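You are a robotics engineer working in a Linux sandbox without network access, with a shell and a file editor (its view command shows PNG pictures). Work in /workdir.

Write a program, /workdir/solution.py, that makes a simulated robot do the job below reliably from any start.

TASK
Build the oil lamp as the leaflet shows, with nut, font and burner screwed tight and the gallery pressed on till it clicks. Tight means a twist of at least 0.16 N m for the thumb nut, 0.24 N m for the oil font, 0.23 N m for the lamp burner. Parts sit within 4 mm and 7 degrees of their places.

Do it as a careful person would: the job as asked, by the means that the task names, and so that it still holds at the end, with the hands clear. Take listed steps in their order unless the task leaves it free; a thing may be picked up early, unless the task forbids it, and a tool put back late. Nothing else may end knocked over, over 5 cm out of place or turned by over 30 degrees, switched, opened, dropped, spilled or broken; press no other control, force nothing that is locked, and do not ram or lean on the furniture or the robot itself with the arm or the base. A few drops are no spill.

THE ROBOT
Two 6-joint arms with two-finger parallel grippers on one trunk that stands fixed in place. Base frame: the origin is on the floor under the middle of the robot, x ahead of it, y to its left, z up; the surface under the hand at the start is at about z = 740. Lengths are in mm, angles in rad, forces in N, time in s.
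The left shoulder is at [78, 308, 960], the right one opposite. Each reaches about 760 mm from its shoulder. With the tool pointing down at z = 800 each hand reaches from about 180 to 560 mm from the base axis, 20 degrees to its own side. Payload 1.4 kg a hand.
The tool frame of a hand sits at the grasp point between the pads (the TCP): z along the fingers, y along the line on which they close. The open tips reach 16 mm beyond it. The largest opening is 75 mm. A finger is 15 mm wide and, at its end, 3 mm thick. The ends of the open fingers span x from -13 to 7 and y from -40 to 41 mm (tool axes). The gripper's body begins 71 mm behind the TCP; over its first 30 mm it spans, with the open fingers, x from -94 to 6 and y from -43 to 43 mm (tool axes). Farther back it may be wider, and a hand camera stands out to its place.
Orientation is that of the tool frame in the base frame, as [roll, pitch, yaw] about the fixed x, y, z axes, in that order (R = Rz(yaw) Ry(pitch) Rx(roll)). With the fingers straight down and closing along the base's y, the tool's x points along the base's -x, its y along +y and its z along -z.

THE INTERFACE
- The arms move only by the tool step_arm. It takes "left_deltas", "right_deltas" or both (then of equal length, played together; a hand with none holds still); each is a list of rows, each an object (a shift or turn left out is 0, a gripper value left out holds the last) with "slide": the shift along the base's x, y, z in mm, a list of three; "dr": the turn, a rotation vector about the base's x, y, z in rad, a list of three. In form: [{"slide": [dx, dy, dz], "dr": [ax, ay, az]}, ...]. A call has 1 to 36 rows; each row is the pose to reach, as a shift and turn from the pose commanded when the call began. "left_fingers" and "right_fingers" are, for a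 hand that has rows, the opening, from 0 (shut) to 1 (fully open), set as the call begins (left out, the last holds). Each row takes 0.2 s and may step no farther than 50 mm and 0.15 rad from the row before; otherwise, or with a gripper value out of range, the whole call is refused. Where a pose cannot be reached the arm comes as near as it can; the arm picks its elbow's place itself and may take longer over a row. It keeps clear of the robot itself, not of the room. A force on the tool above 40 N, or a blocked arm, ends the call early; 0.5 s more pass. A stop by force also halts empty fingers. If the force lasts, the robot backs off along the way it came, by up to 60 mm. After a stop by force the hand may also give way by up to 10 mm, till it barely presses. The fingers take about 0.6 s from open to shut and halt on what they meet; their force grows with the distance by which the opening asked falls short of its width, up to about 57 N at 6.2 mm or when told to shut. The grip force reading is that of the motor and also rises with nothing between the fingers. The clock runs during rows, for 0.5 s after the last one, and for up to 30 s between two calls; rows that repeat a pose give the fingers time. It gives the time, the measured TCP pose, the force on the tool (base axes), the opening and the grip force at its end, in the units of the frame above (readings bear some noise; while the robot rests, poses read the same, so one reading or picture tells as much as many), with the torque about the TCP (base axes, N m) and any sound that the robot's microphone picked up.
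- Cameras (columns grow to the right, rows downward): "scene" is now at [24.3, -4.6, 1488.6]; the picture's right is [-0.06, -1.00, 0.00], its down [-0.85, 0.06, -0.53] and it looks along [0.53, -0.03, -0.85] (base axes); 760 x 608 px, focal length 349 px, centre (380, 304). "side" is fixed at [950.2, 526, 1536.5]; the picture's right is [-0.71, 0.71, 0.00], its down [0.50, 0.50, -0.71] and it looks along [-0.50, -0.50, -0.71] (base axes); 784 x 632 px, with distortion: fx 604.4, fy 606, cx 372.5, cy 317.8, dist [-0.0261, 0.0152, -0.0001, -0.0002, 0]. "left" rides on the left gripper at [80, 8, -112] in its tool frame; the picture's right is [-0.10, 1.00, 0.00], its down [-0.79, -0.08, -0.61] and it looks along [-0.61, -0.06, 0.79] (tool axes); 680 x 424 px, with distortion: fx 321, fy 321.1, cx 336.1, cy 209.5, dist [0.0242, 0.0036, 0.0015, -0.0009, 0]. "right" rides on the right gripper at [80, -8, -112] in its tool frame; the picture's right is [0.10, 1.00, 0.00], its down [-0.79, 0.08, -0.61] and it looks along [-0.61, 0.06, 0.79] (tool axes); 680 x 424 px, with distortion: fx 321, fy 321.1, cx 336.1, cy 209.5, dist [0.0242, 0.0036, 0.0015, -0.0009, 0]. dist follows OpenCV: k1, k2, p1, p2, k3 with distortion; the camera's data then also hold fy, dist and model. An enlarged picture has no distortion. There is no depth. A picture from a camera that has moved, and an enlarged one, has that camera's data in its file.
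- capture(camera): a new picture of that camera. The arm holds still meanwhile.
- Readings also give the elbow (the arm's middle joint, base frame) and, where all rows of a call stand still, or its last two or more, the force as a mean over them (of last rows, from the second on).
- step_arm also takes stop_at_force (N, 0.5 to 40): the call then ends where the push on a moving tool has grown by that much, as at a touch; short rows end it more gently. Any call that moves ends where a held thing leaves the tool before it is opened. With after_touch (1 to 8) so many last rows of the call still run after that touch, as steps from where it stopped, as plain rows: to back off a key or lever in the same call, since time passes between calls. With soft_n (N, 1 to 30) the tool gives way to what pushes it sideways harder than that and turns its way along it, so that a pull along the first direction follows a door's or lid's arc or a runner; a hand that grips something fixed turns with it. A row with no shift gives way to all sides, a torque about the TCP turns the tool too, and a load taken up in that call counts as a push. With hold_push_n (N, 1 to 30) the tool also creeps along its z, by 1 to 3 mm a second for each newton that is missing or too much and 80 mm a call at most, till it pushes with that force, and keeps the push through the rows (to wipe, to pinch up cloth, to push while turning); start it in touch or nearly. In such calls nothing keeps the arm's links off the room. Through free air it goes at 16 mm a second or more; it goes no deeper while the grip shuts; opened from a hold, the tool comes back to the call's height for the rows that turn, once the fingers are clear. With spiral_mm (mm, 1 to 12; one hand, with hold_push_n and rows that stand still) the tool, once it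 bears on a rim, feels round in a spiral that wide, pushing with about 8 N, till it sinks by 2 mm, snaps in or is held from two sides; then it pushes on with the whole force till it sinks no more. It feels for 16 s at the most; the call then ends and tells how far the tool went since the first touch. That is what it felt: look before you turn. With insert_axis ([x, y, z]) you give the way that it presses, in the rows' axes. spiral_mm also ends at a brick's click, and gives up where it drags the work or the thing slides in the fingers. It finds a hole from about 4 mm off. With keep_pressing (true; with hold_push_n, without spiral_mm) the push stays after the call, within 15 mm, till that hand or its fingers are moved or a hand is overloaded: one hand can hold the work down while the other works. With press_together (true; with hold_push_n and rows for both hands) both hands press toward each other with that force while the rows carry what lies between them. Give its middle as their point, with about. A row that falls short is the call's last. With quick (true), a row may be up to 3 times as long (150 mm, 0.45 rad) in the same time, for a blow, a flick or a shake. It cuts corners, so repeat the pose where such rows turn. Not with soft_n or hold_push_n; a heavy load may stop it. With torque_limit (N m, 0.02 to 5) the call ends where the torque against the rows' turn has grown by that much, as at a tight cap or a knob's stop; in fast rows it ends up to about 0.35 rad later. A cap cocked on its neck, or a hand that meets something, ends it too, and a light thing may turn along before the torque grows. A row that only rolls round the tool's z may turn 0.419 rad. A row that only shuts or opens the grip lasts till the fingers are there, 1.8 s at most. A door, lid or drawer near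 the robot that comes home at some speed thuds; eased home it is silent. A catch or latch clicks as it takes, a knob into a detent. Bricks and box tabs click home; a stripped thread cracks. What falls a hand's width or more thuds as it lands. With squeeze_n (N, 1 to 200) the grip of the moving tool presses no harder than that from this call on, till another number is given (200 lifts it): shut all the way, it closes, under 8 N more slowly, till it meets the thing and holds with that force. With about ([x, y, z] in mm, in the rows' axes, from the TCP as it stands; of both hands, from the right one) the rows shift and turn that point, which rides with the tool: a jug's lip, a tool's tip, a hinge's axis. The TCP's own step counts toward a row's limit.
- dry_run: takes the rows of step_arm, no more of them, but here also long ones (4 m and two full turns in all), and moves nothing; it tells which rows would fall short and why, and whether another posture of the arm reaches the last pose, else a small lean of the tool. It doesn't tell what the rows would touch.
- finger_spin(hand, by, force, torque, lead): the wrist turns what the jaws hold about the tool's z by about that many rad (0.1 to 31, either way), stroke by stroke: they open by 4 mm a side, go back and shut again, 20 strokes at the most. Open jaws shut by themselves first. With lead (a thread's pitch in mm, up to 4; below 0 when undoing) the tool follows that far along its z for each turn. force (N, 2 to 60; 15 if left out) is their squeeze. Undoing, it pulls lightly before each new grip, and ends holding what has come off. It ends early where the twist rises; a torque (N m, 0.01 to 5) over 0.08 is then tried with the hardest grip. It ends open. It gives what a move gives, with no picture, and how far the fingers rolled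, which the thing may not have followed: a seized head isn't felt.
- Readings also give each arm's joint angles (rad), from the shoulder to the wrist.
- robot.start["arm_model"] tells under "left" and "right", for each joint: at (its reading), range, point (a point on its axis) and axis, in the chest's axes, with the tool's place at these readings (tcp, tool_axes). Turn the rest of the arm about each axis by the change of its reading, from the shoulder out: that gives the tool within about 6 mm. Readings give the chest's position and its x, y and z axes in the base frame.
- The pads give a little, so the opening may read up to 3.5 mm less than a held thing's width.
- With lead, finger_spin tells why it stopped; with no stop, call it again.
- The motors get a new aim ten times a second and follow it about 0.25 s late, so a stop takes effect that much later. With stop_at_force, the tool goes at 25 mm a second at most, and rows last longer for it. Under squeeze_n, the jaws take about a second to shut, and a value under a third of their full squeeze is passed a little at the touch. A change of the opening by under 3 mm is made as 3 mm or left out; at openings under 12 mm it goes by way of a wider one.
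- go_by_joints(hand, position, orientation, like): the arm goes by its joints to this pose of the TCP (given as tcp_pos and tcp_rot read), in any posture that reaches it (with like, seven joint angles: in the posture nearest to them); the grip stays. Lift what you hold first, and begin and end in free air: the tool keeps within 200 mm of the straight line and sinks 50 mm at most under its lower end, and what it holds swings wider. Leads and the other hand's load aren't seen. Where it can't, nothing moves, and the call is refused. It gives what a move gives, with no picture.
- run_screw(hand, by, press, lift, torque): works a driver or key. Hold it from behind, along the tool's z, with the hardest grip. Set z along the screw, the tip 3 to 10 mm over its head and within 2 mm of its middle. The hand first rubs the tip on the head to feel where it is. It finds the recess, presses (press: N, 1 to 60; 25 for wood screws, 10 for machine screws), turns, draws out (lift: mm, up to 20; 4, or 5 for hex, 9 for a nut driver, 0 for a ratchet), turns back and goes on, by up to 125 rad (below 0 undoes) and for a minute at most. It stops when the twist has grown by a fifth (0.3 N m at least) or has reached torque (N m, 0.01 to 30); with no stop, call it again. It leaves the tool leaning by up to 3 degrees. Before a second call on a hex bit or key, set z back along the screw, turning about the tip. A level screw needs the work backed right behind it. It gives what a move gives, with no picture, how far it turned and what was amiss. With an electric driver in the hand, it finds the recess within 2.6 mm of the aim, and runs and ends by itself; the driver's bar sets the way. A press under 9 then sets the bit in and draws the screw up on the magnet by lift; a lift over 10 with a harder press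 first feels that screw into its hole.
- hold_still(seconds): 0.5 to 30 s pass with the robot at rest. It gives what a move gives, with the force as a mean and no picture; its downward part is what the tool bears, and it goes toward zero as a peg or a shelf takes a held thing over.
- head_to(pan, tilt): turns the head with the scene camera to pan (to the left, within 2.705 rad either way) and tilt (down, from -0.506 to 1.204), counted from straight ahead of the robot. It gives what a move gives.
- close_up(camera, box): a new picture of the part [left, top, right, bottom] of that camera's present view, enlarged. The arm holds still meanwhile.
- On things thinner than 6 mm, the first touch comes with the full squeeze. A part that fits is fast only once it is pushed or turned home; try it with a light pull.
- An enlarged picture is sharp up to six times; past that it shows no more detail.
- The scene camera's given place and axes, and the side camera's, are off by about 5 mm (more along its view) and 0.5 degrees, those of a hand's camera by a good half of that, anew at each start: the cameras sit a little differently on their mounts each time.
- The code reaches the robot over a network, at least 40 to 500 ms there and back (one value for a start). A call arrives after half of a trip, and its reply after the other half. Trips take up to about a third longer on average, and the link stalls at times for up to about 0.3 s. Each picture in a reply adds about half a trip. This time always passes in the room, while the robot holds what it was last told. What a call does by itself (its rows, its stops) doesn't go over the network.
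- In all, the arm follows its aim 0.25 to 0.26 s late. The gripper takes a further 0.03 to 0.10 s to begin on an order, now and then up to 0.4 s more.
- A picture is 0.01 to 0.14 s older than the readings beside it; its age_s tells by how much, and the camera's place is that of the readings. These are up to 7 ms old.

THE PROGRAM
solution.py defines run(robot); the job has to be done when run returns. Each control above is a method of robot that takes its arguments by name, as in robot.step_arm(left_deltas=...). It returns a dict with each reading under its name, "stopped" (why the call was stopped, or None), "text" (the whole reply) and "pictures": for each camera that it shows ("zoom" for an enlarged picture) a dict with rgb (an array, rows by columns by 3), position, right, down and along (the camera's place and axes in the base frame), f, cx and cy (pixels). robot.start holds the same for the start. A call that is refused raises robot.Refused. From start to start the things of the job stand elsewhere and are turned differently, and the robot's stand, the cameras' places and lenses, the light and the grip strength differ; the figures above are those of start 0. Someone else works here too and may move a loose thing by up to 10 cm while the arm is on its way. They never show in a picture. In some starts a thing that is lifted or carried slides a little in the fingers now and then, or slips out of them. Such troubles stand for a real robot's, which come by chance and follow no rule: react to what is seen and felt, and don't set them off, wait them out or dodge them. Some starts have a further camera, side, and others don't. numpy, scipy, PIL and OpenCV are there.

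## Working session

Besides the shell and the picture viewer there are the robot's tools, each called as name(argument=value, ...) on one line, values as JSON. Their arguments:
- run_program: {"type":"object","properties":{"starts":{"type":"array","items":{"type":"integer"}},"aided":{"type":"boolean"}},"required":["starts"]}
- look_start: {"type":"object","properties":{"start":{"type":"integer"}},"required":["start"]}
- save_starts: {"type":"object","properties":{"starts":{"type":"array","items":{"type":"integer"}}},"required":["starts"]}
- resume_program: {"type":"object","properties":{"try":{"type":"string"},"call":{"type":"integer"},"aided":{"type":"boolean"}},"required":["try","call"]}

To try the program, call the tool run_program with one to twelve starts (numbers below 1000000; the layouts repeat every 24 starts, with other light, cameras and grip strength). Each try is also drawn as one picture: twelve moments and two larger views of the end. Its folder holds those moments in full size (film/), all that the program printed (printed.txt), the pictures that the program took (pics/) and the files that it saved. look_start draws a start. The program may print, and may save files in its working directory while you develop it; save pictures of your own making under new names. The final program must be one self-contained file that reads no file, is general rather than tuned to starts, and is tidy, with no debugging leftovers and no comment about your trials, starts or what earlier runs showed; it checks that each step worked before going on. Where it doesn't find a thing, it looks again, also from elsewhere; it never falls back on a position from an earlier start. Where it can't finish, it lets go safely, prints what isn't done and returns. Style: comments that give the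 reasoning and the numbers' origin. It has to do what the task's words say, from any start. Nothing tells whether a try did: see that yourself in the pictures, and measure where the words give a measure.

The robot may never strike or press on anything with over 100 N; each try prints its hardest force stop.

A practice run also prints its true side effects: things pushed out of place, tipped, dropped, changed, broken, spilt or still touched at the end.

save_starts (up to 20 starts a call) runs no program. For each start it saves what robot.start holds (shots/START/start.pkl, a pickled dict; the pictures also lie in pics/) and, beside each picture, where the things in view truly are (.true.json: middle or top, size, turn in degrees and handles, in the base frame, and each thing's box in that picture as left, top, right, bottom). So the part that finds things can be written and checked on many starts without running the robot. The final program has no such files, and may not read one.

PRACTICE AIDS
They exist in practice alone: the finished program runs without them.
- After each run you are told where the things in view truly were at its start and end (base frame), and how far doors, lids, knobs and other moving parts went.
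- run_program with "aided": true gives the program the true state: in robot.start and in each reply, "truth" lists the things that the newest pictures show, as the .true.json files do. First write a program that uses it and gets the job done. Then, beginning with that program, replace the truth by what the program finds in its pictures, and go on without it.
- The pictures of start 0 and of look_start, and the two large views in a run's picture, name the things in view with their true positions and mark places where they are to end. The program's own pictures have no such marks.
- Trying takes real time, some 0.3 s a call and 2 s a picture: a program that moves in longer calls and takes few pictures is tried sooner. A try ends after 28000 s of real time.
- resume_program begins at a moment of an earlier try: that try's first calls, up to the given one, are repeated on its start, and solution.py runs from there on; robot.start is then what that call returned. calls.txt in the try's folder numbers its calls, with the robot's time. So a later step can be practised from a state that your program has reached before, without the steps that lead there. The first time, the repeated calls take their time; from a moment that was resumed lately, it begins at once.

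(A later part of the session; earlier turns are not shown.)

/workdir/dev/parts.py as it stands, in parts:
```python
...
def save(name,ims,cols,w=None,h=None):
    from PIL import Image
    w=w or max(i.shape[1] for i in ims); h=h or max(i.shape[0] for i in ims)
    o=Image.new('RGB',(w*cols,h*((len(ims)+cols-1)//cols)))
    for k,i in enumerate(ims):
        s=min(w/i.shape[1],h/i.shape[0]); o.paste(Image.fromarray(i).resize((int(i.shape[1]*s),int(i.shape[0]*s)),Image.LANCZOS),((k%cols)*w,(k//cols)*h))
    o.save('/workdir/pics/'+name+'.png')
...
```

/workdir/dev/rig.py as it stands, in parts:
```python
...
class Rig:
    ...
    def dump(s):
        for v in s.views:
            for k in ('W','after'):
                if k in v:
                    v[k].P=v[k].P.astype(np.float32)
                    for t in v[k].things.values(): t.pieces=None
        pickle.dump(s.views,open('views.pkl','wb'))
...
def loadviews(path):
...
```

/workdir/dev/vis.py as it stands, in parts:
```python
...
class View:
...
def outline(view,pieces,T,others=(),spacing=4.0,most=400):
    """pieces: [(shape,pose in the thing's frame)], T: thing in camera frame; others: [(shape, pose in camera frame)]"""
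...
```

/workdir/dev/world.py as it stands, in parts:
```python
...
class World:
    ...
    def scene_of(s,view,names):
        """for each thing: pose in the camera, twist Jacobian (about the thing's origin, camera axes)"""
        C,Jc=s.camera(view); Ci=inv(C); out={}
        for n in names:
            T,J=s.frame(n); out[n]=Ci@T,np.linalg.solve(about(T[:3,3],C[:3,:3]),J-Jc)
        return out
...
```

```bash
cd /workdir/dev; cat world.py rig.py; cat ../solution.py
```

```text
from parts import *
TABLE=740.
DEG=np.pi/180
MOUNT={'left':pose(rot([-0.4965,-0.5475,1.602]),[80.05,7.7,-111.1]),'right':pose(rot([-0.5338,-0.4842,1.4154]),[80.1,-7.7,-111.0])}
def move_by(x): return pose(rot(x[:3]),x[3:])
def shift(x,y=0,z=0): return pose(np.eye(3),[x,y,z] if np.isscalar(x) else x)
def about(p,R=np.eye(3)):
    """spatial twist per [turn about p, shift], both in axes R"""
    B=np.zeros((6,6)); B[:3,:3]=R; B[3:,3:]=R; B[3:,:3]=np.cross(p,R.T).T; return B
def weight_torque(P,A,T):
    coms=np.array([P[0],(P[1]+P[2])/2,(P[2]+P[3])/2,(P[3]+P[4])/2,P[4],apply(T,np.array([-30,0,-110.]))]); m=np.array([0,1.2,.9,.45,.4,.8])
    return np.array([np.cross(m[j:]@(coms[j:]-P[j]),[0,0,-9.81e-3])@A[j] for j in range(6)])
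# arm state: offsets 0:6, sag 6:12, play 12:18, drift 18:24, base 24:30, mount 30:36
ARM0=np.r_[np.zeros(6),np.array([0,.05,.05,.3,.9,0])*DEG,np.array([.11,0,0,0,.05,.04])*DEG,np.zeros(6),0,-0.8*DEG,0,0,0,0,np.zeros(6)]
DRIFT=np.array([.05,.03,.04,.06,.07,.06])*DEG
ARMS=np.r_[np.array([1.5,1,1,2.5,2.5,2.5])*DEG,np.array([0,.03,.06,.2,.5,0])*DEG,np.array([.04,.02,.02,.02,.04,.03])*DEG,DRIFT,.5*DEG,.6*DEG,0,10,10,4,[.3*DEG]*3,[3]*3]
class Thing:
    def __init__(s,name,pieces,T,parent): s.name,s.pieces,s.T,s.parent=name,pieces,T,parent; s.support=0
class World:
    def __init__(s):
        s.P=np.zeros((0,0)); s.at={}; s.things={}; s.arm={h:ARM0.copy() for h in SIDE}; s.head=np.zeros(6); s.head_at=np.array([24,0,1488.])
        s.q={h:None for h in SIDE}; s.lag={h:np.zeros(6) for h in SIDE}; s.width={h:75. for h in SIDE}
        for h in SIDE: s.reset(h,ARMS)
        s.reset('scene',[.6*DEG]*3+[7]*3)
    def reset(s,key,sigma):
        if key not in s.at:
            n=len(s.P); s.at[key]=slice(n,n+len(sigma)); s.P=np.pad(s.P,(0,len(sigma)))
        k=s.at[key]; s.P[k,:]=0; s.P[:,k]=0; s.P[k,k]=np.diag(np.square(sigma))
    def loosen(s,key,sigma): k=s.at[key]; s.P[k,k]+=np.diag(np.square(sigma))
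    def put(s,name,T,sigma,parent=None):
        """T in the world; sigma in the thing's own axes"""
        s.things[name]=Thing(name,PARTS[name],T if parent is None else inv(s.frame(parent)[0])@T,parent); s.reset(name,sigma)
    def moved(s,h,q):
        if s.q[h] is not None:
            d=q-s.q[h]; s.lag[h]=np.clip(s.lag[h]-d/0.002,-1,1)
            keep=np.exp(-np.abs(d)/0.05-np.linalg.norm(d)/0.5); k=np.arange(18,24); s.arm[h][k]*=keep; k=k+s.at[h].start
            s.P[k,:]*=keep[:,None]; s.P[:,k]*=keep; s.P[k,k]+=(1-keep**2)*DRIFT**2
        s.q[h]=q
    def base(s,h):
        p=np.array([60,300*SIDE[h],920.]); return shift(p)@move_by(s.arm[h][24:30])@shift(-p)
    def joint_error(s,h,q,lag=0):
        a=s.arm[h]; T,P,A=fk(h,q+a[:6],True); g=weight_torque(P,A,T)
        return a[:6]+a[6:12]*g+a[12:18]*lag+a[18:24],g
    def tool(s,h):
        e,g=s.joint_error(h,s.q[h],s.lag[h]); T,P,A=fk(h,s.q[h]+e,True); B=s.base(h); P=apply(B,P); A=A@B[:3,:3].T
        S=np.c_[A,np.cross(P,A)].T; J=np.zeros((6,len(s.P))); J[:,s.at[h]][:,:30]=np.c_[S,S*g,S*s.lag[h],S,about(P[0]-[0,0,40])]
        return B@T,J
    def reading_for(s,h,T,lag=0):
        q=ik(h,inv(s.base(h))@T)
        return None if q is None else q-s.joint_error(h,q-s.arm[h][:6],lag)[0]
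    def frame(s,key):
        if key is None: return np.eye(4),np.zeros((6,len(s.P)))
        if key in SIDE: return s.tool(key)
        t=s.things[key]; T,J=s.frame(t.parent); T=T@t.T; J[:,s.at[key]]=about(T[:3,3],T[:3,:3]); return T,J
    def camera(s,view):
        if view.name=='scene':
            T=nudge(view.T,s.head); J=np.zeros((6,len(s.P))); J[:,s.at['scene']]=about(T[:3,3]); return T,J
        T,J=s.tool(view.name); T=T@MOUNT[view.name]@move_by(s.arm[view.name][30:]); J[:,s.at[view.name]][:,30:]=about(T[:3,3],T[:3,:3]); return T,J
    def values(s): return {h:a.copy() for h,a in s.arm.items()},s.head.copy(),{n:t.T for n,t in s.things.items()}
    def set(s,values,dx):
        arm,head,things=values; s.head=head+dx[s.at['scene']]
        for h in SIDE: s.arm[h]=arm[h]+dx[s.at[h]]
        for n,T in things.items(): s.things[n].T=T@move_by(dx[s.at[n]])
    def scene_of(s,view,names):
        """for each thing: pose in the camera, twist Jacobian (about the thing's origin, camera axes)"""
        C,Jc=s.camera(view); Ci=inv(C); out={}
        for n in names:
            T,J=s.frame(n); out[n]=Ci@T,np.linalg.solve(about(T[:3,3],C[:3,:3]),J-Jc)
        return out
    def blockers(s,view):
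        Ci=inv(s.camera(view)[0]); out=[]
        for n,t in s.things.items():
            if n!='chimney': T=Ci@s.frame(n)[0]; out+=[(n,sh,T@P) for sh,P in t.pieces]
        for h in SIDE:
            if s.q[h] is not None: T=Ci@s.tool(h)[0]; out+=[(h,sh,T@P) for sh,P in hand_pieces(s.width[h])]
        return out
    def outlines(s,view,names,most):
        B=s.blockers(view); ball=np.array([np.r_[apply(T,sh.centre),sh.reach] for n,sh,T in B]); dist=np.linalg.norm(ball[:,:3],axis=1); out={}
        for n,(T,J) in s.scene_of(view,names).items():
            cs=np.array([np.r_[apply(T@P,sh.centre),sh.reach] for sh,P in s.things[n].pieces]); c=cs[:,:3].mean(0); r=(np.linalg.norm(cs[:,:3]-c,axis=1)+cs[:,3]).max(); d=np.linalg.norm(c)
            if c[2]<20 or (np.abs(view.project(c)-view.size/2)>view.size/2+1.5*r*view.f/c[2]).any(): continue
            near=(np.arccos(np.clip(ball[:,:3]@c/dist/d,-1,1))<np.arcsin(np.minimum(1,ball[:,3]/dist))+np.arcsin(min(1,r/d)))|(ball[:,3]>dist)
            X,uv,nrm,tag=outline(view,s.things[n].pieces,T,[b[1:] for b,k in zip(B,near) if k and b[0]!=n],most=most)
            if len(X)>=14: out[n]=(T,J,X,uv,nrm,tag)
        return out
    def solve(s,rows,dx):
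        """rows: (H,r) whitened, linearised at dx"""
        H=np.vstack([a for a,b in rows]); r=np.concatenate([b for a,b in rows])+H@dx
        PH=s.P@H.T; S=H@PH+np.eye(len(r)); K=np.linalg.solve(S,PH.T).T
        return K@r,K,H,r@np.linalg.solve(S,r)
    def coarse(s,view,names):
        O=s.outlines(view,names,60); names=list(O); Hs=[]; maps=[]; peaks=[]
        if not names: return []
        for n in names:
            T,J,X,uv,nrm,tag=O[n]; c=X.mean(0); Hs.append(jac(view,T,np.array([c,c]),np.eye(2))@J)
            C=Hs[-1]@s.P@Hs[-1].T; R=int(min(3.2*np.sqrt(np.diag(C).max())+4,160))
            S=shift_search(view,uv,nrm,R,1.3); S=(S-np.median(S))*min(1,len(uv)/50)**.5
            y,x=np.nonzero((S==cv2.dilate(S,np.ones((7,7),np.uint8)))&(S>0.5*S.max())&(S>0.1)); k=np.argsort(-S[y,x])[:25]
            peaks.append((np.c_[x,y][k]-R,S[y,x][k]))
        H=np.vstack(Hs); C0=H@s.P@H.T+np.diag(np.repeat([1.5+0.02*np.ptp(O[n][3],axis=0).max() for n in names],2)**2); best=(-1,[])
        seeds=sorted([(-v[j],i,j) for i,(p,v) in enumerate(peaks) for j in range(min(3,len(v)))])[:20]; order=np.argsort([-v.max(initial=0) for p,v in peaks])
        for _,first,pick in seeds:
            m=np.zeros(len(H)); C=C0.copy(); total=0; got=[]
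            for i in [first]+[i for i in order if i!=first]:
                p,v=peaks[i]; k=slice(2*i,2*i+2); Ci=np.linalg.inv(C[k,k]); d=p-m[k]; chi=np.einsum('ij,jk,ik->i',d,Ci,d); gain=np.where(chi<16,v-0.012*chi,-1)
                if not len(v): continue
                j=pick if i==first else gain.argmax()
                if gain[j]<0.1: continue
                total+=gain[j]**2; got.append((i,p[j])); K=C[:,k]@Ci; m=m+K@d[j]; C=C-K@C[k,:]
            if total>best[0]: best=(total,got)
        return [(names[i],Hs[i]/1.5,p/1.5) for i,p in best[1]]
    def observe(s,view,names=None,need=()):
        names=list(s.things) if names is None else names; start=s.values(); dx=np.zeros(len(s.P))
        got=s.coarse(view,names)
        if not got: return {}
        rows=[g[1:] for g in got]; dx=s.solve(rows,dx)[0]; s.set(start,dx); names=[g[0] for g in got]
        for reach in (5,3.5,2.5,1.8,1.3,1.):
            rows={}; support={}
            for n,(T,J,X,uv,nrm,tag) in s.outlines(view,names,150).items():
                tol=max(reach,0.12*view.f/T[2,3])
                at,w=find_edges(view,uv,nrm,2.2*tol); w=w*np.exp(-0.5*(at/tol)**2); k=w.argmax(1); i=np.arange(len(k)); at,w=at[i,k],w[i,k]
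                support[n]=(w>0.25).mean()
                if support[n]<0.3: continue
                A=jac(view,T,X,nrm); w=w/(max(0.6,0.5*tol)**2*max(1,len(w)/60)); info=(A.T*w)@A+np.diag([0.1]*3+[1e-5]*3)
                step=np.linalg.solve(info,(A.T*w)@at)
                depth=T[2,3]; floor=np.r_[[0.002]*3,0.08,0.08,0.1+0.002*depth]
                W=np.linalg.inv(np.linalg.cholesky(np.linalg.inv(info)+np.diag(floor**2))); rows[n]=(W@J,W@step)
            if not rows: s.set(start,0*dx); return {}
            dx,K,H,chi=s.solve(list(rows.values()),dx); s.set(start,dx)
        if any(n not in rows for n in need): s.set(start,0*dx); return {}
        s.P=s.P-K@H@s.P; s.P=(s.P+s.P.T)/2; s.chi=chi/len(rows)
        return {n:support[n] for n in rows}
    def sigma(s,a,b,point=None):
        Ta,Ja=s.frame(a); J=np.linalg.solve(about(Ta[:3,3] if point is None else point),Ja-s.frame(b)[1]); return np.sqrt(np.diag(J@s.P@J.T).clip(0))
FINGER=Hull([[x,y,z] for z,t,xs in((16,3.5,(7,-5)),(-18,11,(7,-30)),(-62,25,(7,-62))) for x in xs for y in(0,t)])
BODY=Hull([[x,y,z] for x in(-94,6) for y in(-43,43) for z in(-62,-88)])
def hand_pieces(w):
    return [(FINGER,shift(0,w/2,0)),(FINGER,shift(0,-w/2,0)@np.diag([1,-1,1,1.])),(BODY,I)]
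def view_of(W,pic,name):
    v=View(pic); v.name=name
    if name in SIDE:
        q=ik(name,v.T@inv(MOUNT[name])); W.moved(name,q)
    return v
def overlay(W,v,names=None):
    im=v.rgb.copy()
    for n,o in W.outlines(v,names or list(W.things),300).items():
        for u in o[3]: cv2.circle(im,tuple(np.round(u*16).astype(int).tolist()),9,(255,0,0),-1,cv2.LINE_AA,4)
    return im
from world import *
import pickle,time,copy
DOWN=ry(np.pi)
def between(A,B,t): return pose(rot(t*logr(B[:3,:3]@A[:3,:3].T))@A[:3,:3],A[:3,3]+t*(B[:3,3]-A[:3,3]))
def lean(az,tilt): return rz(az)@ry(np.pi-tilt)
def heading(h,p): return np.arctan2(p[1]-300*SIDE[h],p[0]-60)
class Rig:
    def __init__(s,robot):
        s.robot=robot; s.W=World(); s.cmd={h:read(robot.start,h) for h in SIDE}; s.views=[]; s.note(robot.start); s.scene=robot.start['pictures']['scene']; s.lens={c:p for c,p in robot.start['pictures'].items()}; s.truth={}
        s.true(robot.start)
    def true(s,r):
        for t in r.get('truth',[]): s.truth[NAME.get(t['name'],t['name'])]=t
    def note(s,r):
        s.r=r
        for h in SIDE: s.W.moved(h,ik(h,read(r,h))); s.W.width[h]=r[h+'_grip_width']
    def send(s,h,Ts,fingers=None,free=True,**kw):
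        for i in range(0,len(Ts),36):
            c=Ts[i:i+36]; C=s.cmd[h]
            a={h+'_deltas':[{'slide':(T[:3,3]-C[:3,3]).tolist(),'dr':logr(T[:3,:3]@C[:3,:3].T).tolist()} for T in c]}
            if fingers is not None: a[h+'_fingers']=float(np.clip(fingers/75,0,1))
            s.note(s.robot.step_arm(**a,**kw)); s.cmd[h]=c[-1]
            if s.r['stopped']:
                print('STOP',s.r['stopped']); s.cmd[h]=read(s.r,h); break
        return s.r
    def joints(s,h,q,v=40,w=0.13,**kw):
        q0=ik(h,s.cmd[h]); n=1
        while True:
            Ts=[fk(h,q0+(q-q0)*t) for t in np.arange(n+1)/n]
            if all(np.linalg.norm(a[:3,3]-b[:3,3])<v and np.linalg.norm(logr(a[:3,:3]@b[:3,:3].T))<w for a,b in zip(Ts,Ts[1:])): break
            n+=1
        return s.send(h,Ts[1:],**kw)
    def go(s,h,T,**kw): return s.joints(h,s.W.reading_for(h,T),**kw)
    def line(s,h,T,v=30,w=0.1,**kw):
        A=s.cmd[h]; B=fk(h,s.W.reading_for(h,T)); x=twist(B,A); n=max(1,int(np.ceil(max(np.linalg.norm(x[3:])/v,np.linalg.norm(x[:3])/w))))
        return s.send(h,[between(A,B,t) for t in np.arange(1,n+1)/n],**kw)
    def pic(s,cam,point=None,radius=None,tag=None):
        if point is None: r=s.robot.capture(camera=cam); p=r['pictures'][cam]
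        else:
            L=s.lens[cam]; C=s.cam(cam); x=apply(inv(C),np.array(point,float)); H,Wd=L['rgb'].shape[:2]
            u=x[:2]/x[2]*L['f']+[L['cx'],L['cy']]; hh=np.clip(radius*L['f']/x[2],H/12,H/2); half=np.array([hh*Wd/H,hh]); u=np.clip(u,half,[Wd,H]-half)
            r=s.robot.close_up(camera=cam,box=np.r_[u-half,u+half].tolist()); p=r['pictures']['zoom']
        s.true(r); v=view_of(s.W,p,cam); s.views.append(dict(cam=cam,pic=p,W=copy.deepcopy(s.W),tag=tag,truth=r.get('truth'))); return v
    def cam(s,cam):
        if cam=='scene': p=s.scene; return nudge(pose(np.array([p['right'],p['down'],p['along']]).T,p['position']),s.W.head)
        return s.W.tool(cam)[0]@MOUNT[cam]@move_by(s.W.arm[cam][30:])
    def look(s,cam,point=None,radius=None,names=None,tag=None,**kw):
        v=s.pic(cam,point,radius,tag); r=s.W.observe(v,names,**kw); s.views[-1]['after']=copy.deepcopy(s.W); s.views[-1]['sup']=r; return r
    def park(s,h): s.joints(h,np.array([0.9*SIDE[h],-0.1,1.8,1.3,0,0]))
    def dump(s):
        for v in s.views:
            for k in ('W','after'):
                if k in v:
                    v[k].P=v[k].P.astype(np.float32)
                    for t in v[k].things.values(): t.pieces=None
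        pickle.dump(s.views,open('views.pkl','wb'))
    def aided_start(s):
        for h in SIDE: s.park(h)
        s.pic('scene')
        for n,T in truth({'truth':s.truth.values()}).items(): s.W.put(n,T,[0,0,0.01*(n=='base'),.3,.3,0])
    def calibrate(s,h,count=8):
        rng=np.random.default_rng(2); n=0; P=np.array([s.W.frame(k)[0][:3,3] for k in s.W.things])
        while n<count:
            p=np.array([rng.uniform(280,560),SIDE[h]*rng.uniform(-20,430)+40,rng.uniform(955,1030)])
            T=pose(lean(heading(h,p),rng.uniform(-0.1,0.6))@rx(rng.uniform(-.4,.4))@rz(rng.uniform(-1.9,1.9)),p); q=ik(h,T)
            if not ok(q,0.08): continue
            x=apply(inv(T@MOUNT[h]),P)
            if ((np.abs(x[:,0])<0.95*x[:,2])&(x[:,1]>-0.6*x[:,2])&(x[:,1]<-0.05*x[:,2])).sum()<3: continue
            q0=ik(h,s.cmd[h])
            if min(fk(h,q0+(q-q0)*t)[2,3] for t in np.linspace(0,1,10))<945: continue
            s.joints(h,q); s.look(h,tag='cal'); n+=1
def loadviews(path):
    V=pickle.load(open(path+'/views.pkl','rb'))
    for v in V:
        for k in ('W','after'):
            if k in v:
                v[k].P=v[k].P.astype(float)
                for n,t in v[k].things.items(): t.pieces=PARTS[n]
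        v['view']=View(v['pic']); v['view'].name=v['cam']
    return V
import os; os.environ['OPENBLAS_NUM_THREADS']='1'
import sys; sys.path.insert(0,'/workdir/dev')
from rig import *
def run(robot):
    G=Rig(robot); W=G.W; G.aided_start(); st=int(os.getcwd().split('start')[-1])
    gal={0:[319,-133],7:[359,-236]}.get(st)
    rng=np.random.default_rng(st); fine=[]
    try:
      if gal: W.put('gallery',shift(gal[0],gal[1],740),[0,0,0,15,15,0])
      G.look('scene',tag='scene')
      for n in W.things: G.look('scene',W.frame(n)[0][:3,3]+[0,0,20],110,tag=n)
      base=W.frame('base')[0][:3,3]
      for h in SIDE:
        G.calibrate(h,8)
        if st in (0,7):
          for n in W.things:
            P=W.frame(n)[0][:3,3]; hh=max(sh.height for sh,_ in PARTS[n]); rr=max(max(sh.radius for sh,_ in PARTS[n]),hh/2); c=P+[0,0,hh/2]
            if (P[1]>60)!=(h=='left') and n!='base': continue
            for el in (25,45,70):
                best=None
                for _ in range(3000):
                    d=rng.uniform(170,520); az=rng.uniform(-np.pi,np.pi); e=np.radians(el+rng.uniform(-6,6)); ray=np.array([np.cos(e)*np.cos(az),np.cos(e)*np.sin(az),-np.sin(e)])
                    tilt=np.pi/2-e-np.radians(rng.uniform(25,42)); R=lean(az,tilt); T=pose(R,c-ray*d-R@MOUNT[h][:3,3]); q=W.reading_for(h,T)
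                    if not ok(q,0.06) or T[2,3]<935 or T[0,3]<230 or T[0,3]>600 or T[1,3]*SIDE[h]<-60: continue
                    q0=ik(h,G.cmd[h])
                    if min(fk(h,q0+(q-q0)*t)[2,3] for t in np.linspace(0,1,10))<925: continue
                    sc=d+60*np.abs(q-q0).max()
                    if best is None or sc<best[0]: best=(sc,q)
                if best is None: continue
                G.joints(h,best[1]); G.look(h,tag='wide'); G.look(h,c,rr*1.35+3,tag=n)
        else:
          # fine positioning tests
          p=base+[-60*np.cos(heading(h,base)),-60*np.sin(heading(h,base)),215]
          for mode in ('plain','dither','slowdither')*4:
            T=pose(lean(heading(h,p)+rng.uniform(-.4,.4),rng.uniform(0.3,0.5)),p+rng.uniform(-12,12,3)); q=W.reading_for(h,T)
            if not ok(q): print('unreach'); continue
            G.joints(h,q); rec=[mode,h,q]
            if mode=='dither': G.send(h,[fk(h,q+a*np.array([1,1,-1,1,1,1])*1e-3) for a in (14,14,-12,-12,9,9,-7,-7,5,5,-3,-3,0,0)])
            if mode=='slowdither': G.send(h,[fk(h,q+a*np.array([1,1,-1,1,1,1])*1e-3) for a in (20,-20,16,-16,12,-12,9,-9,6,-6,3,-3,0)])
            rec.append(W.q[h].copy())
            for k in range(2):
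                G.note(robot.hold_still(seconds=0.7)); rec.append(W.q[h].copy())
            G.look(h,base+[0,0,70],110,tag='fine'); rec.append(W.q[h].copy()); fine.append(rec)
          for k,d in enumerate([1]*8+[-1]*12+[1]*8):
            q=q+np.array([1.5*d,0,0,0,0,0])*1e-3; G.joints(h,q); G.look(h,base+[0,0,70],110,tag='step')
        G.park(h)
      if st==1:
        # each hand seen by the other hand's camera and by the head
        G.go('right',pose(lean(0.8,0.9),[330,-110,1040])); 
        for yaw,tilt,w in ((-0.8,0.25,75),(-1.6,0.25,75),(-2.2,0.25,75),(0.2,0.25,75),(0.2,0.25,0),(-0.8,0.25,0),(-2.2,0.25,30)):
            T=pose(lean(heading('left',[470,120]),tilt)@rz(-(yaw+0.8)),[470,120,950]); G.go('left',T,fingers=w); G.note(robot.hold_still(seconds=0.7))
            G.pic('right',tag='hand'); G.pic('right',apply(T,np.array([-25,0,-35.])),90,tag='hand'); G.pic('scene',apply(T,np.array([0,0,-80.])),150,tag='hand'); G.pic('left',tag='own')
    finally:
        G.dump(); pickle.dump(fine,open('fine.pkl','wb'))
```

View /workdir/start0/pics/000_scene.png

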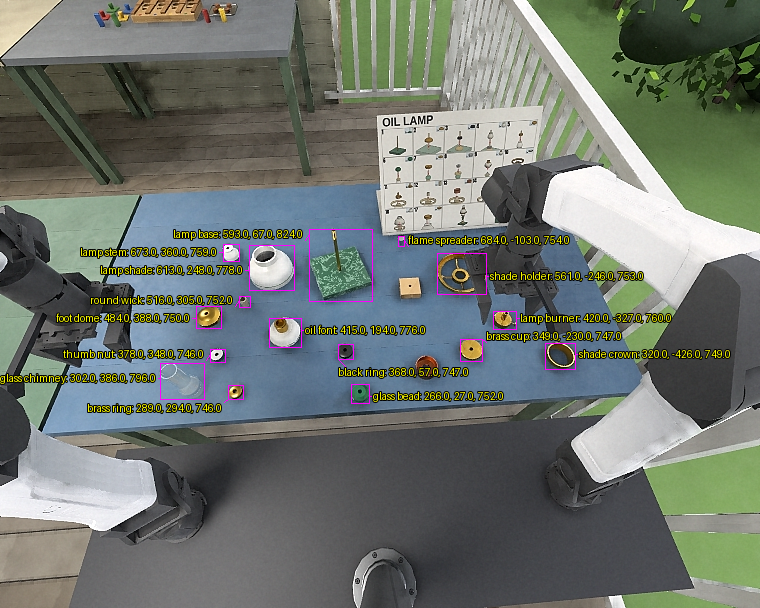

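View /workdir/start0/pics/000_side.png

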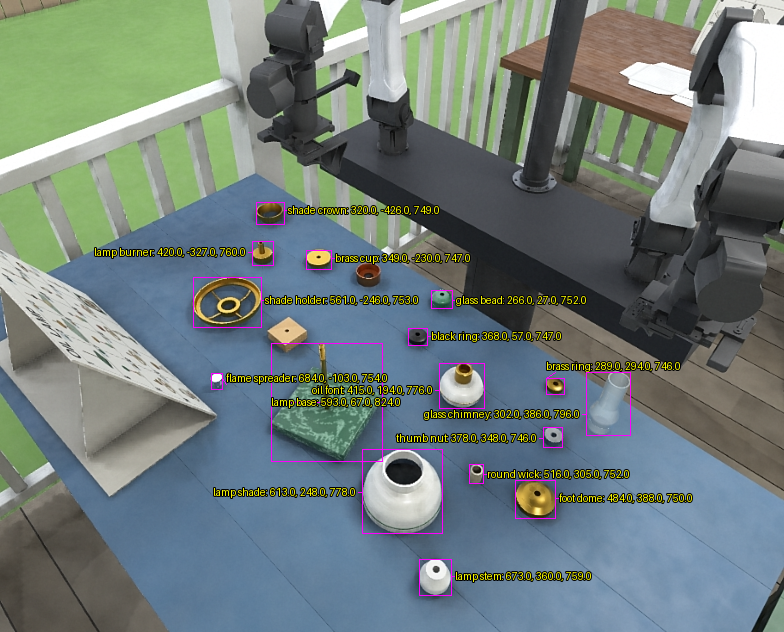

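```bash
cd /workdir; ls pics runs/004_start0 runs/004_start0/pics runs/003_start0/pics; cat runs/006_start0/printed.txt | head -50; cat dev/e8.py
```

```text
pics:
a.png
leaf0.png
parts.png
sc0.png
sc1.png
sc2.png

runs/003_start0/pics:
000_left.json
000_left.png
000_right.json
000_right.png
000_scene.json
000_scene.png
000_side.json
000_side.png
002_scene.json
002_scene.png

runs/004_start0:
calls.txt
film
film.png
pics
printed.txt
solution.py
things.pkl

runs/004_start0/pics:
000_left.json
000_left.png
000_right.json
000_right.png
000_scene.json
000_scene.png
000_side.json
000_side.png
002_scene.json
002_scene.png
003_zoom.json
003_zoom.png
004_zoom.json
004_zoom.png
005_zoom.json
005_zoom.png
006_zoom.json
006_zoom.png
007_zoom.json
007_zoom.png
008_zoom.json
008_zoom.png
009_zoom.json
009_zoom.png
010_zoom.json
010_zoom.png
011_zoom.json
011_zoom.png
012_zoom.json
012_zoom.png
013_zoom.json
013_zoom.png
014_zoom.json
014_zoom.png
015_zoom.json
015_zoom.png
016_zoom.json
016_zoom.png
017_zoom.json
017_zoom.png
018_zoom.json
018_zoom.png
019_zoom.json
019_zoom.png
020_zoom.json
020_zoom.png
import sys; sys.path.insert(0,'/workdir/dev')
from rig import *
V=loadviews('runs/006_start0')+loadviews('runs/006_start7')
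def pick(n,k):
    c=[]
    for v in V:
        if v['tag']==n and v['cam']!='scene':
            T=v['after'].scene_of(v['view'],[n])[n][0]; e=inv(T)[:3,3]; c.append((np.degrees(np.arctan2(e[2],np.hypot(e[0],e[1]))),v,T))
    c.sort(key=lambda x:x[0]); return c[k]
names=sys.argv[1].split(','); ims=[]
for n in names:
  for k in map(int,sys.argv[2].split(',')):
    el,v,T=pick(n,k); X,uv,nr,tag=outline(v['view'],PARTS[n],T,spacing=7); im=cropdraw(v['view'],uv,int(sys.argv[4]),12); cv2.putText(im,f"{n} {el:.0f}",(2,14),0,0.5,(255,255,255)); ims.append(im)
save('a',ims,int(sys.argv[3]))
```

View /workdir/pics/leaf0.png

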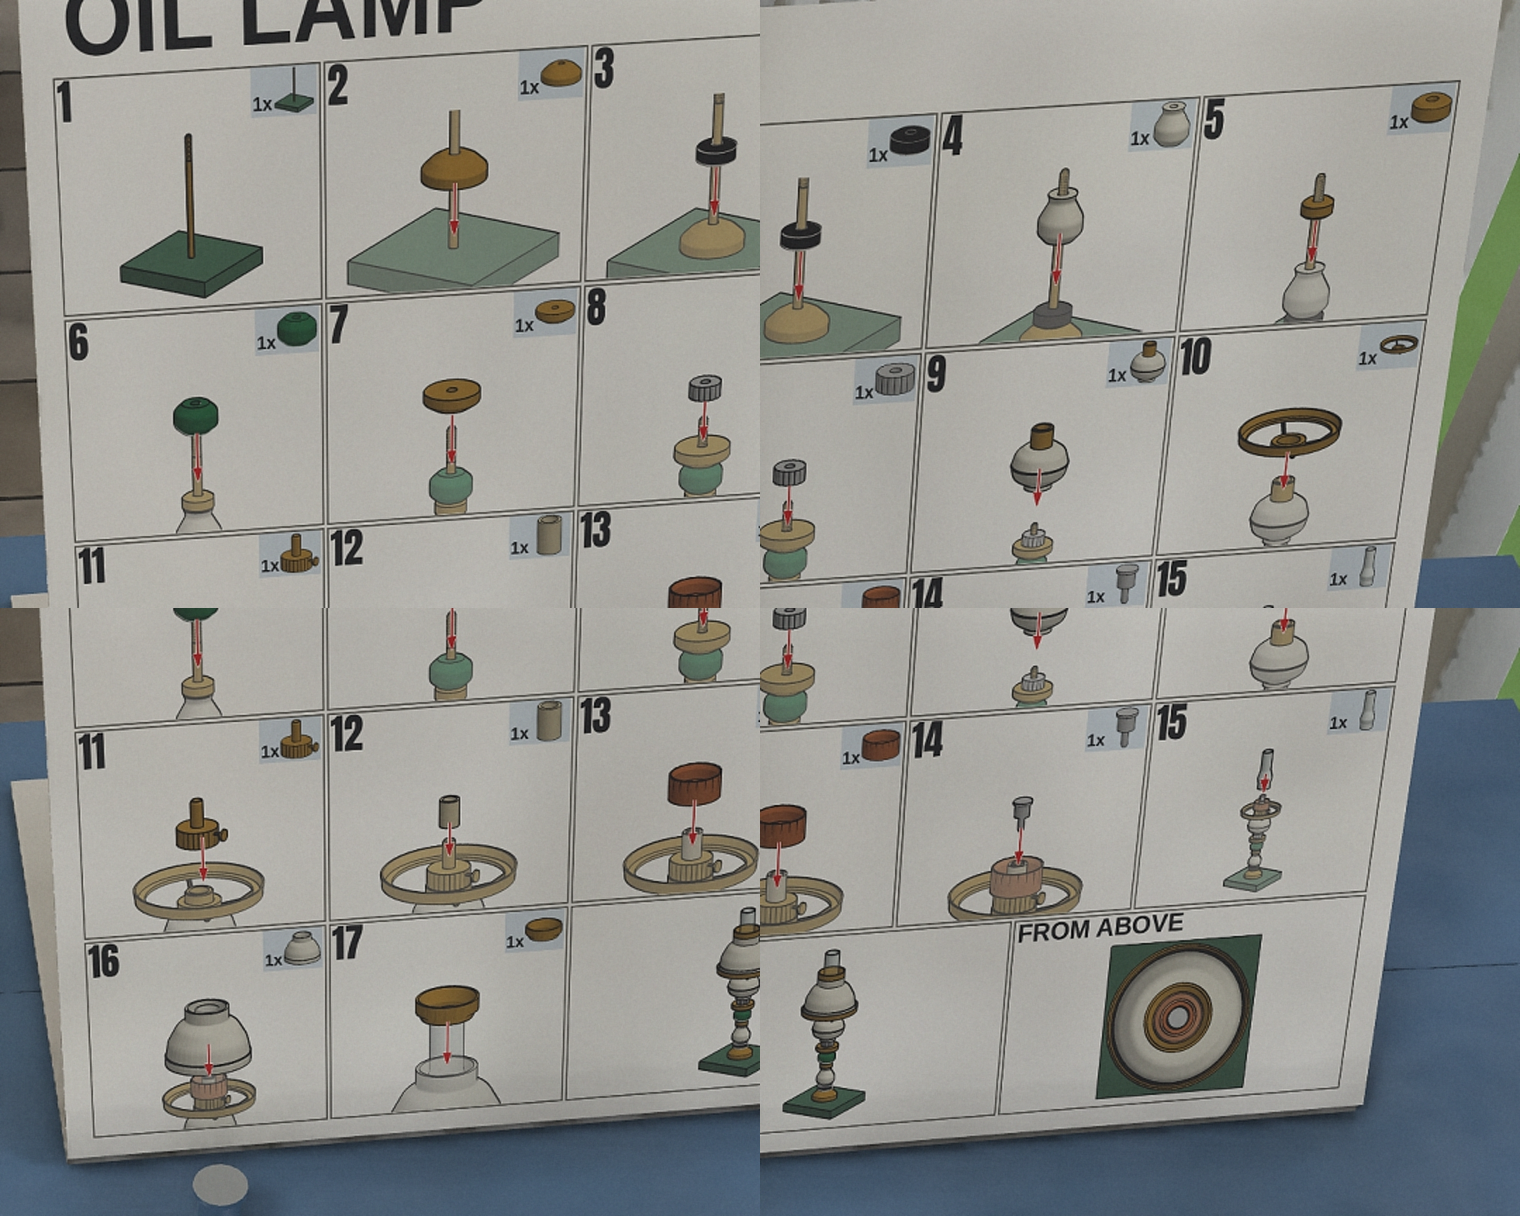

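```bash
cd /workdir; export OPENBLAS_NUM_THREADS=1; cat > dev/e9.py <<'E'
import sys; sys.path.insert(0,'/workdir/dev')
from rig import *
V=loadviews('runs/006_start0')+loadviews('runs/006_start7')
out={}
for v in V:
    n=v['tag']
    if n in PARTS and v['cam']!='scene':
        T=v['after'].scene_of(v['view'],[n])[n][0]; e=inv(T)[:3,3]
        out.setdefault(n,[]).append((np.degrees(np.arctan2(e[2],np.hypot(e[0],e[1]))),v['pic'],T))
for n in out: out[n].sort(key=lambda x:x[0]); print(n,[(round(a),round(T[2,3])) for a,p,T in out[n]])
pickle.dump(out,open('dev/close.pkl','wb'))
E
python dev/e9.py
cat > dev/e10.py <<'E'
import sys; sys.path.insert(0,'/workdir/dev')
from rig import *
C=pickle.load(open('dev/close.pkl','rb')); ims=[]
for n in sys.argv[1].split(','):
  for k in map(int,sys.argv[2].split(',')):
    el,p,T=C[n][k]; v=View(p); X,uv,nr,tag=outline(v,PARTS[n],T,spacing=7); size=int(sys.argv[4])
    c=(uv.min(0)+uv.max(0))/2; r=(uv.max(0)-uv.min(0)).max()/2+12; s=size/(2*r)
    M=np.array([[s,0,size/2-s*c[0]],[0,s,size/2-s*c[1]]]); im=cv2.warpAffine(v.rgb,M,(size,size),flags=cv2.INTER_CUBIC)
    im=(255*(im/255.)**0.75).astype(np.uint8)
    if len(sys.argv)>5:
        for u in uv@M[:,:2].T+M[:,2]: cv2.circle(im,tuple(np.round(u*16).astype(int).tolist()),11,(255,0,0),-1,cv2.LINE_AA,4)
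    cv2.putText(im,f"{n} {el:.0f}",(2,14),0,0.5,(255,255,255)); ims.append(im)
save('a',ims,int(sys.argv[3]))
E
python dev/e10.py dome,black,stem,ring,bead,cup,nut,font 0,-1 4 330
```

```text
base [(40, 338), (40, 350), (41, 348), (41, 350), (49, 392), (50, 353), (52, 336), (53, 336)]
dome [(31, 474), (31, 493), (44, 387), (46, 375), (74, 320)]
stem [(31, 464), (33, 472), (41, 385), (46, 386)]
ring [(30, 503), (44, 393), (50, 364), (65, 330)]
wick [(31, 471), (32, 468), (51, 352), (52, 386), (75, 331), (75, 336)]
chimney [(37, 381), (51, 354), (56, 339), (70, 325), (71, 330)]
shade [(33, 451), (35, 411), (44, 367), (50, 354)]
nut [(49, 382), (51, 362), (73, 338), (75, 326)]
font [(32, 433), (35, 422), (52, 364), (54, 356), (70, 325), (76, 332)]
black [(30, 484), (32, 487), (48, 377), (48, 387), (66, 331), (73, 337)]
bead [(31, 504), (50, 372), (51, 380), (66, 341), (72, 332)]
cup [(51, 375), (51, 367), (73, 323), (75, 330)]
holder [(32, 466), (32, 506), (48, 374), (49, 376), (75, 341)]
spreader [(31, 506), (31, 490), (43, 386), (51, 358)]
crown [(50, 367), (52, 386), (68, 333), (76, 331)]
burner [(33, 452), (51, 368), (53, 360), (70, 343), (70, 329)]
gallery [(48, 371), (49, 370), (69, 338), (71, 332)]
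```

View /workdir/pics/a.png

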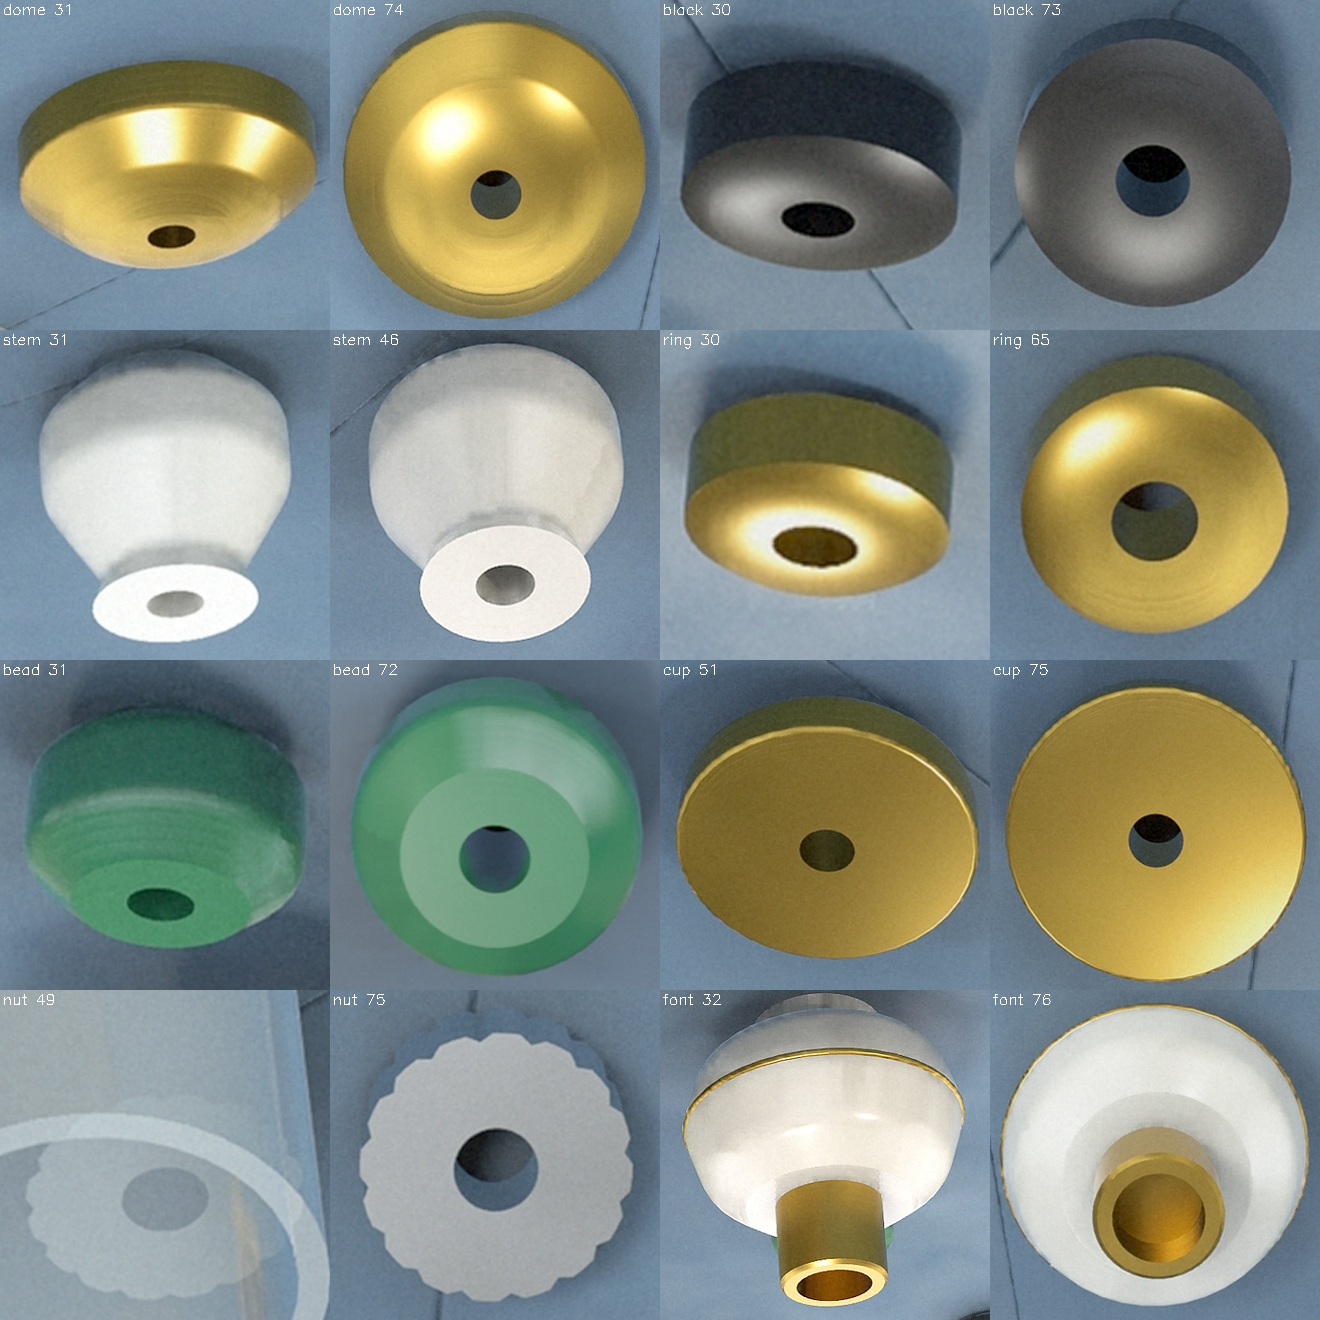

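```bash
cd /workdir; export OPENBLAS_NUM_THREADS=1; python dev/e10.py holder,burner,wick,gallery,spreader,chimney,shade,crown 0,-1 4 330
```

```text
(no output)
```

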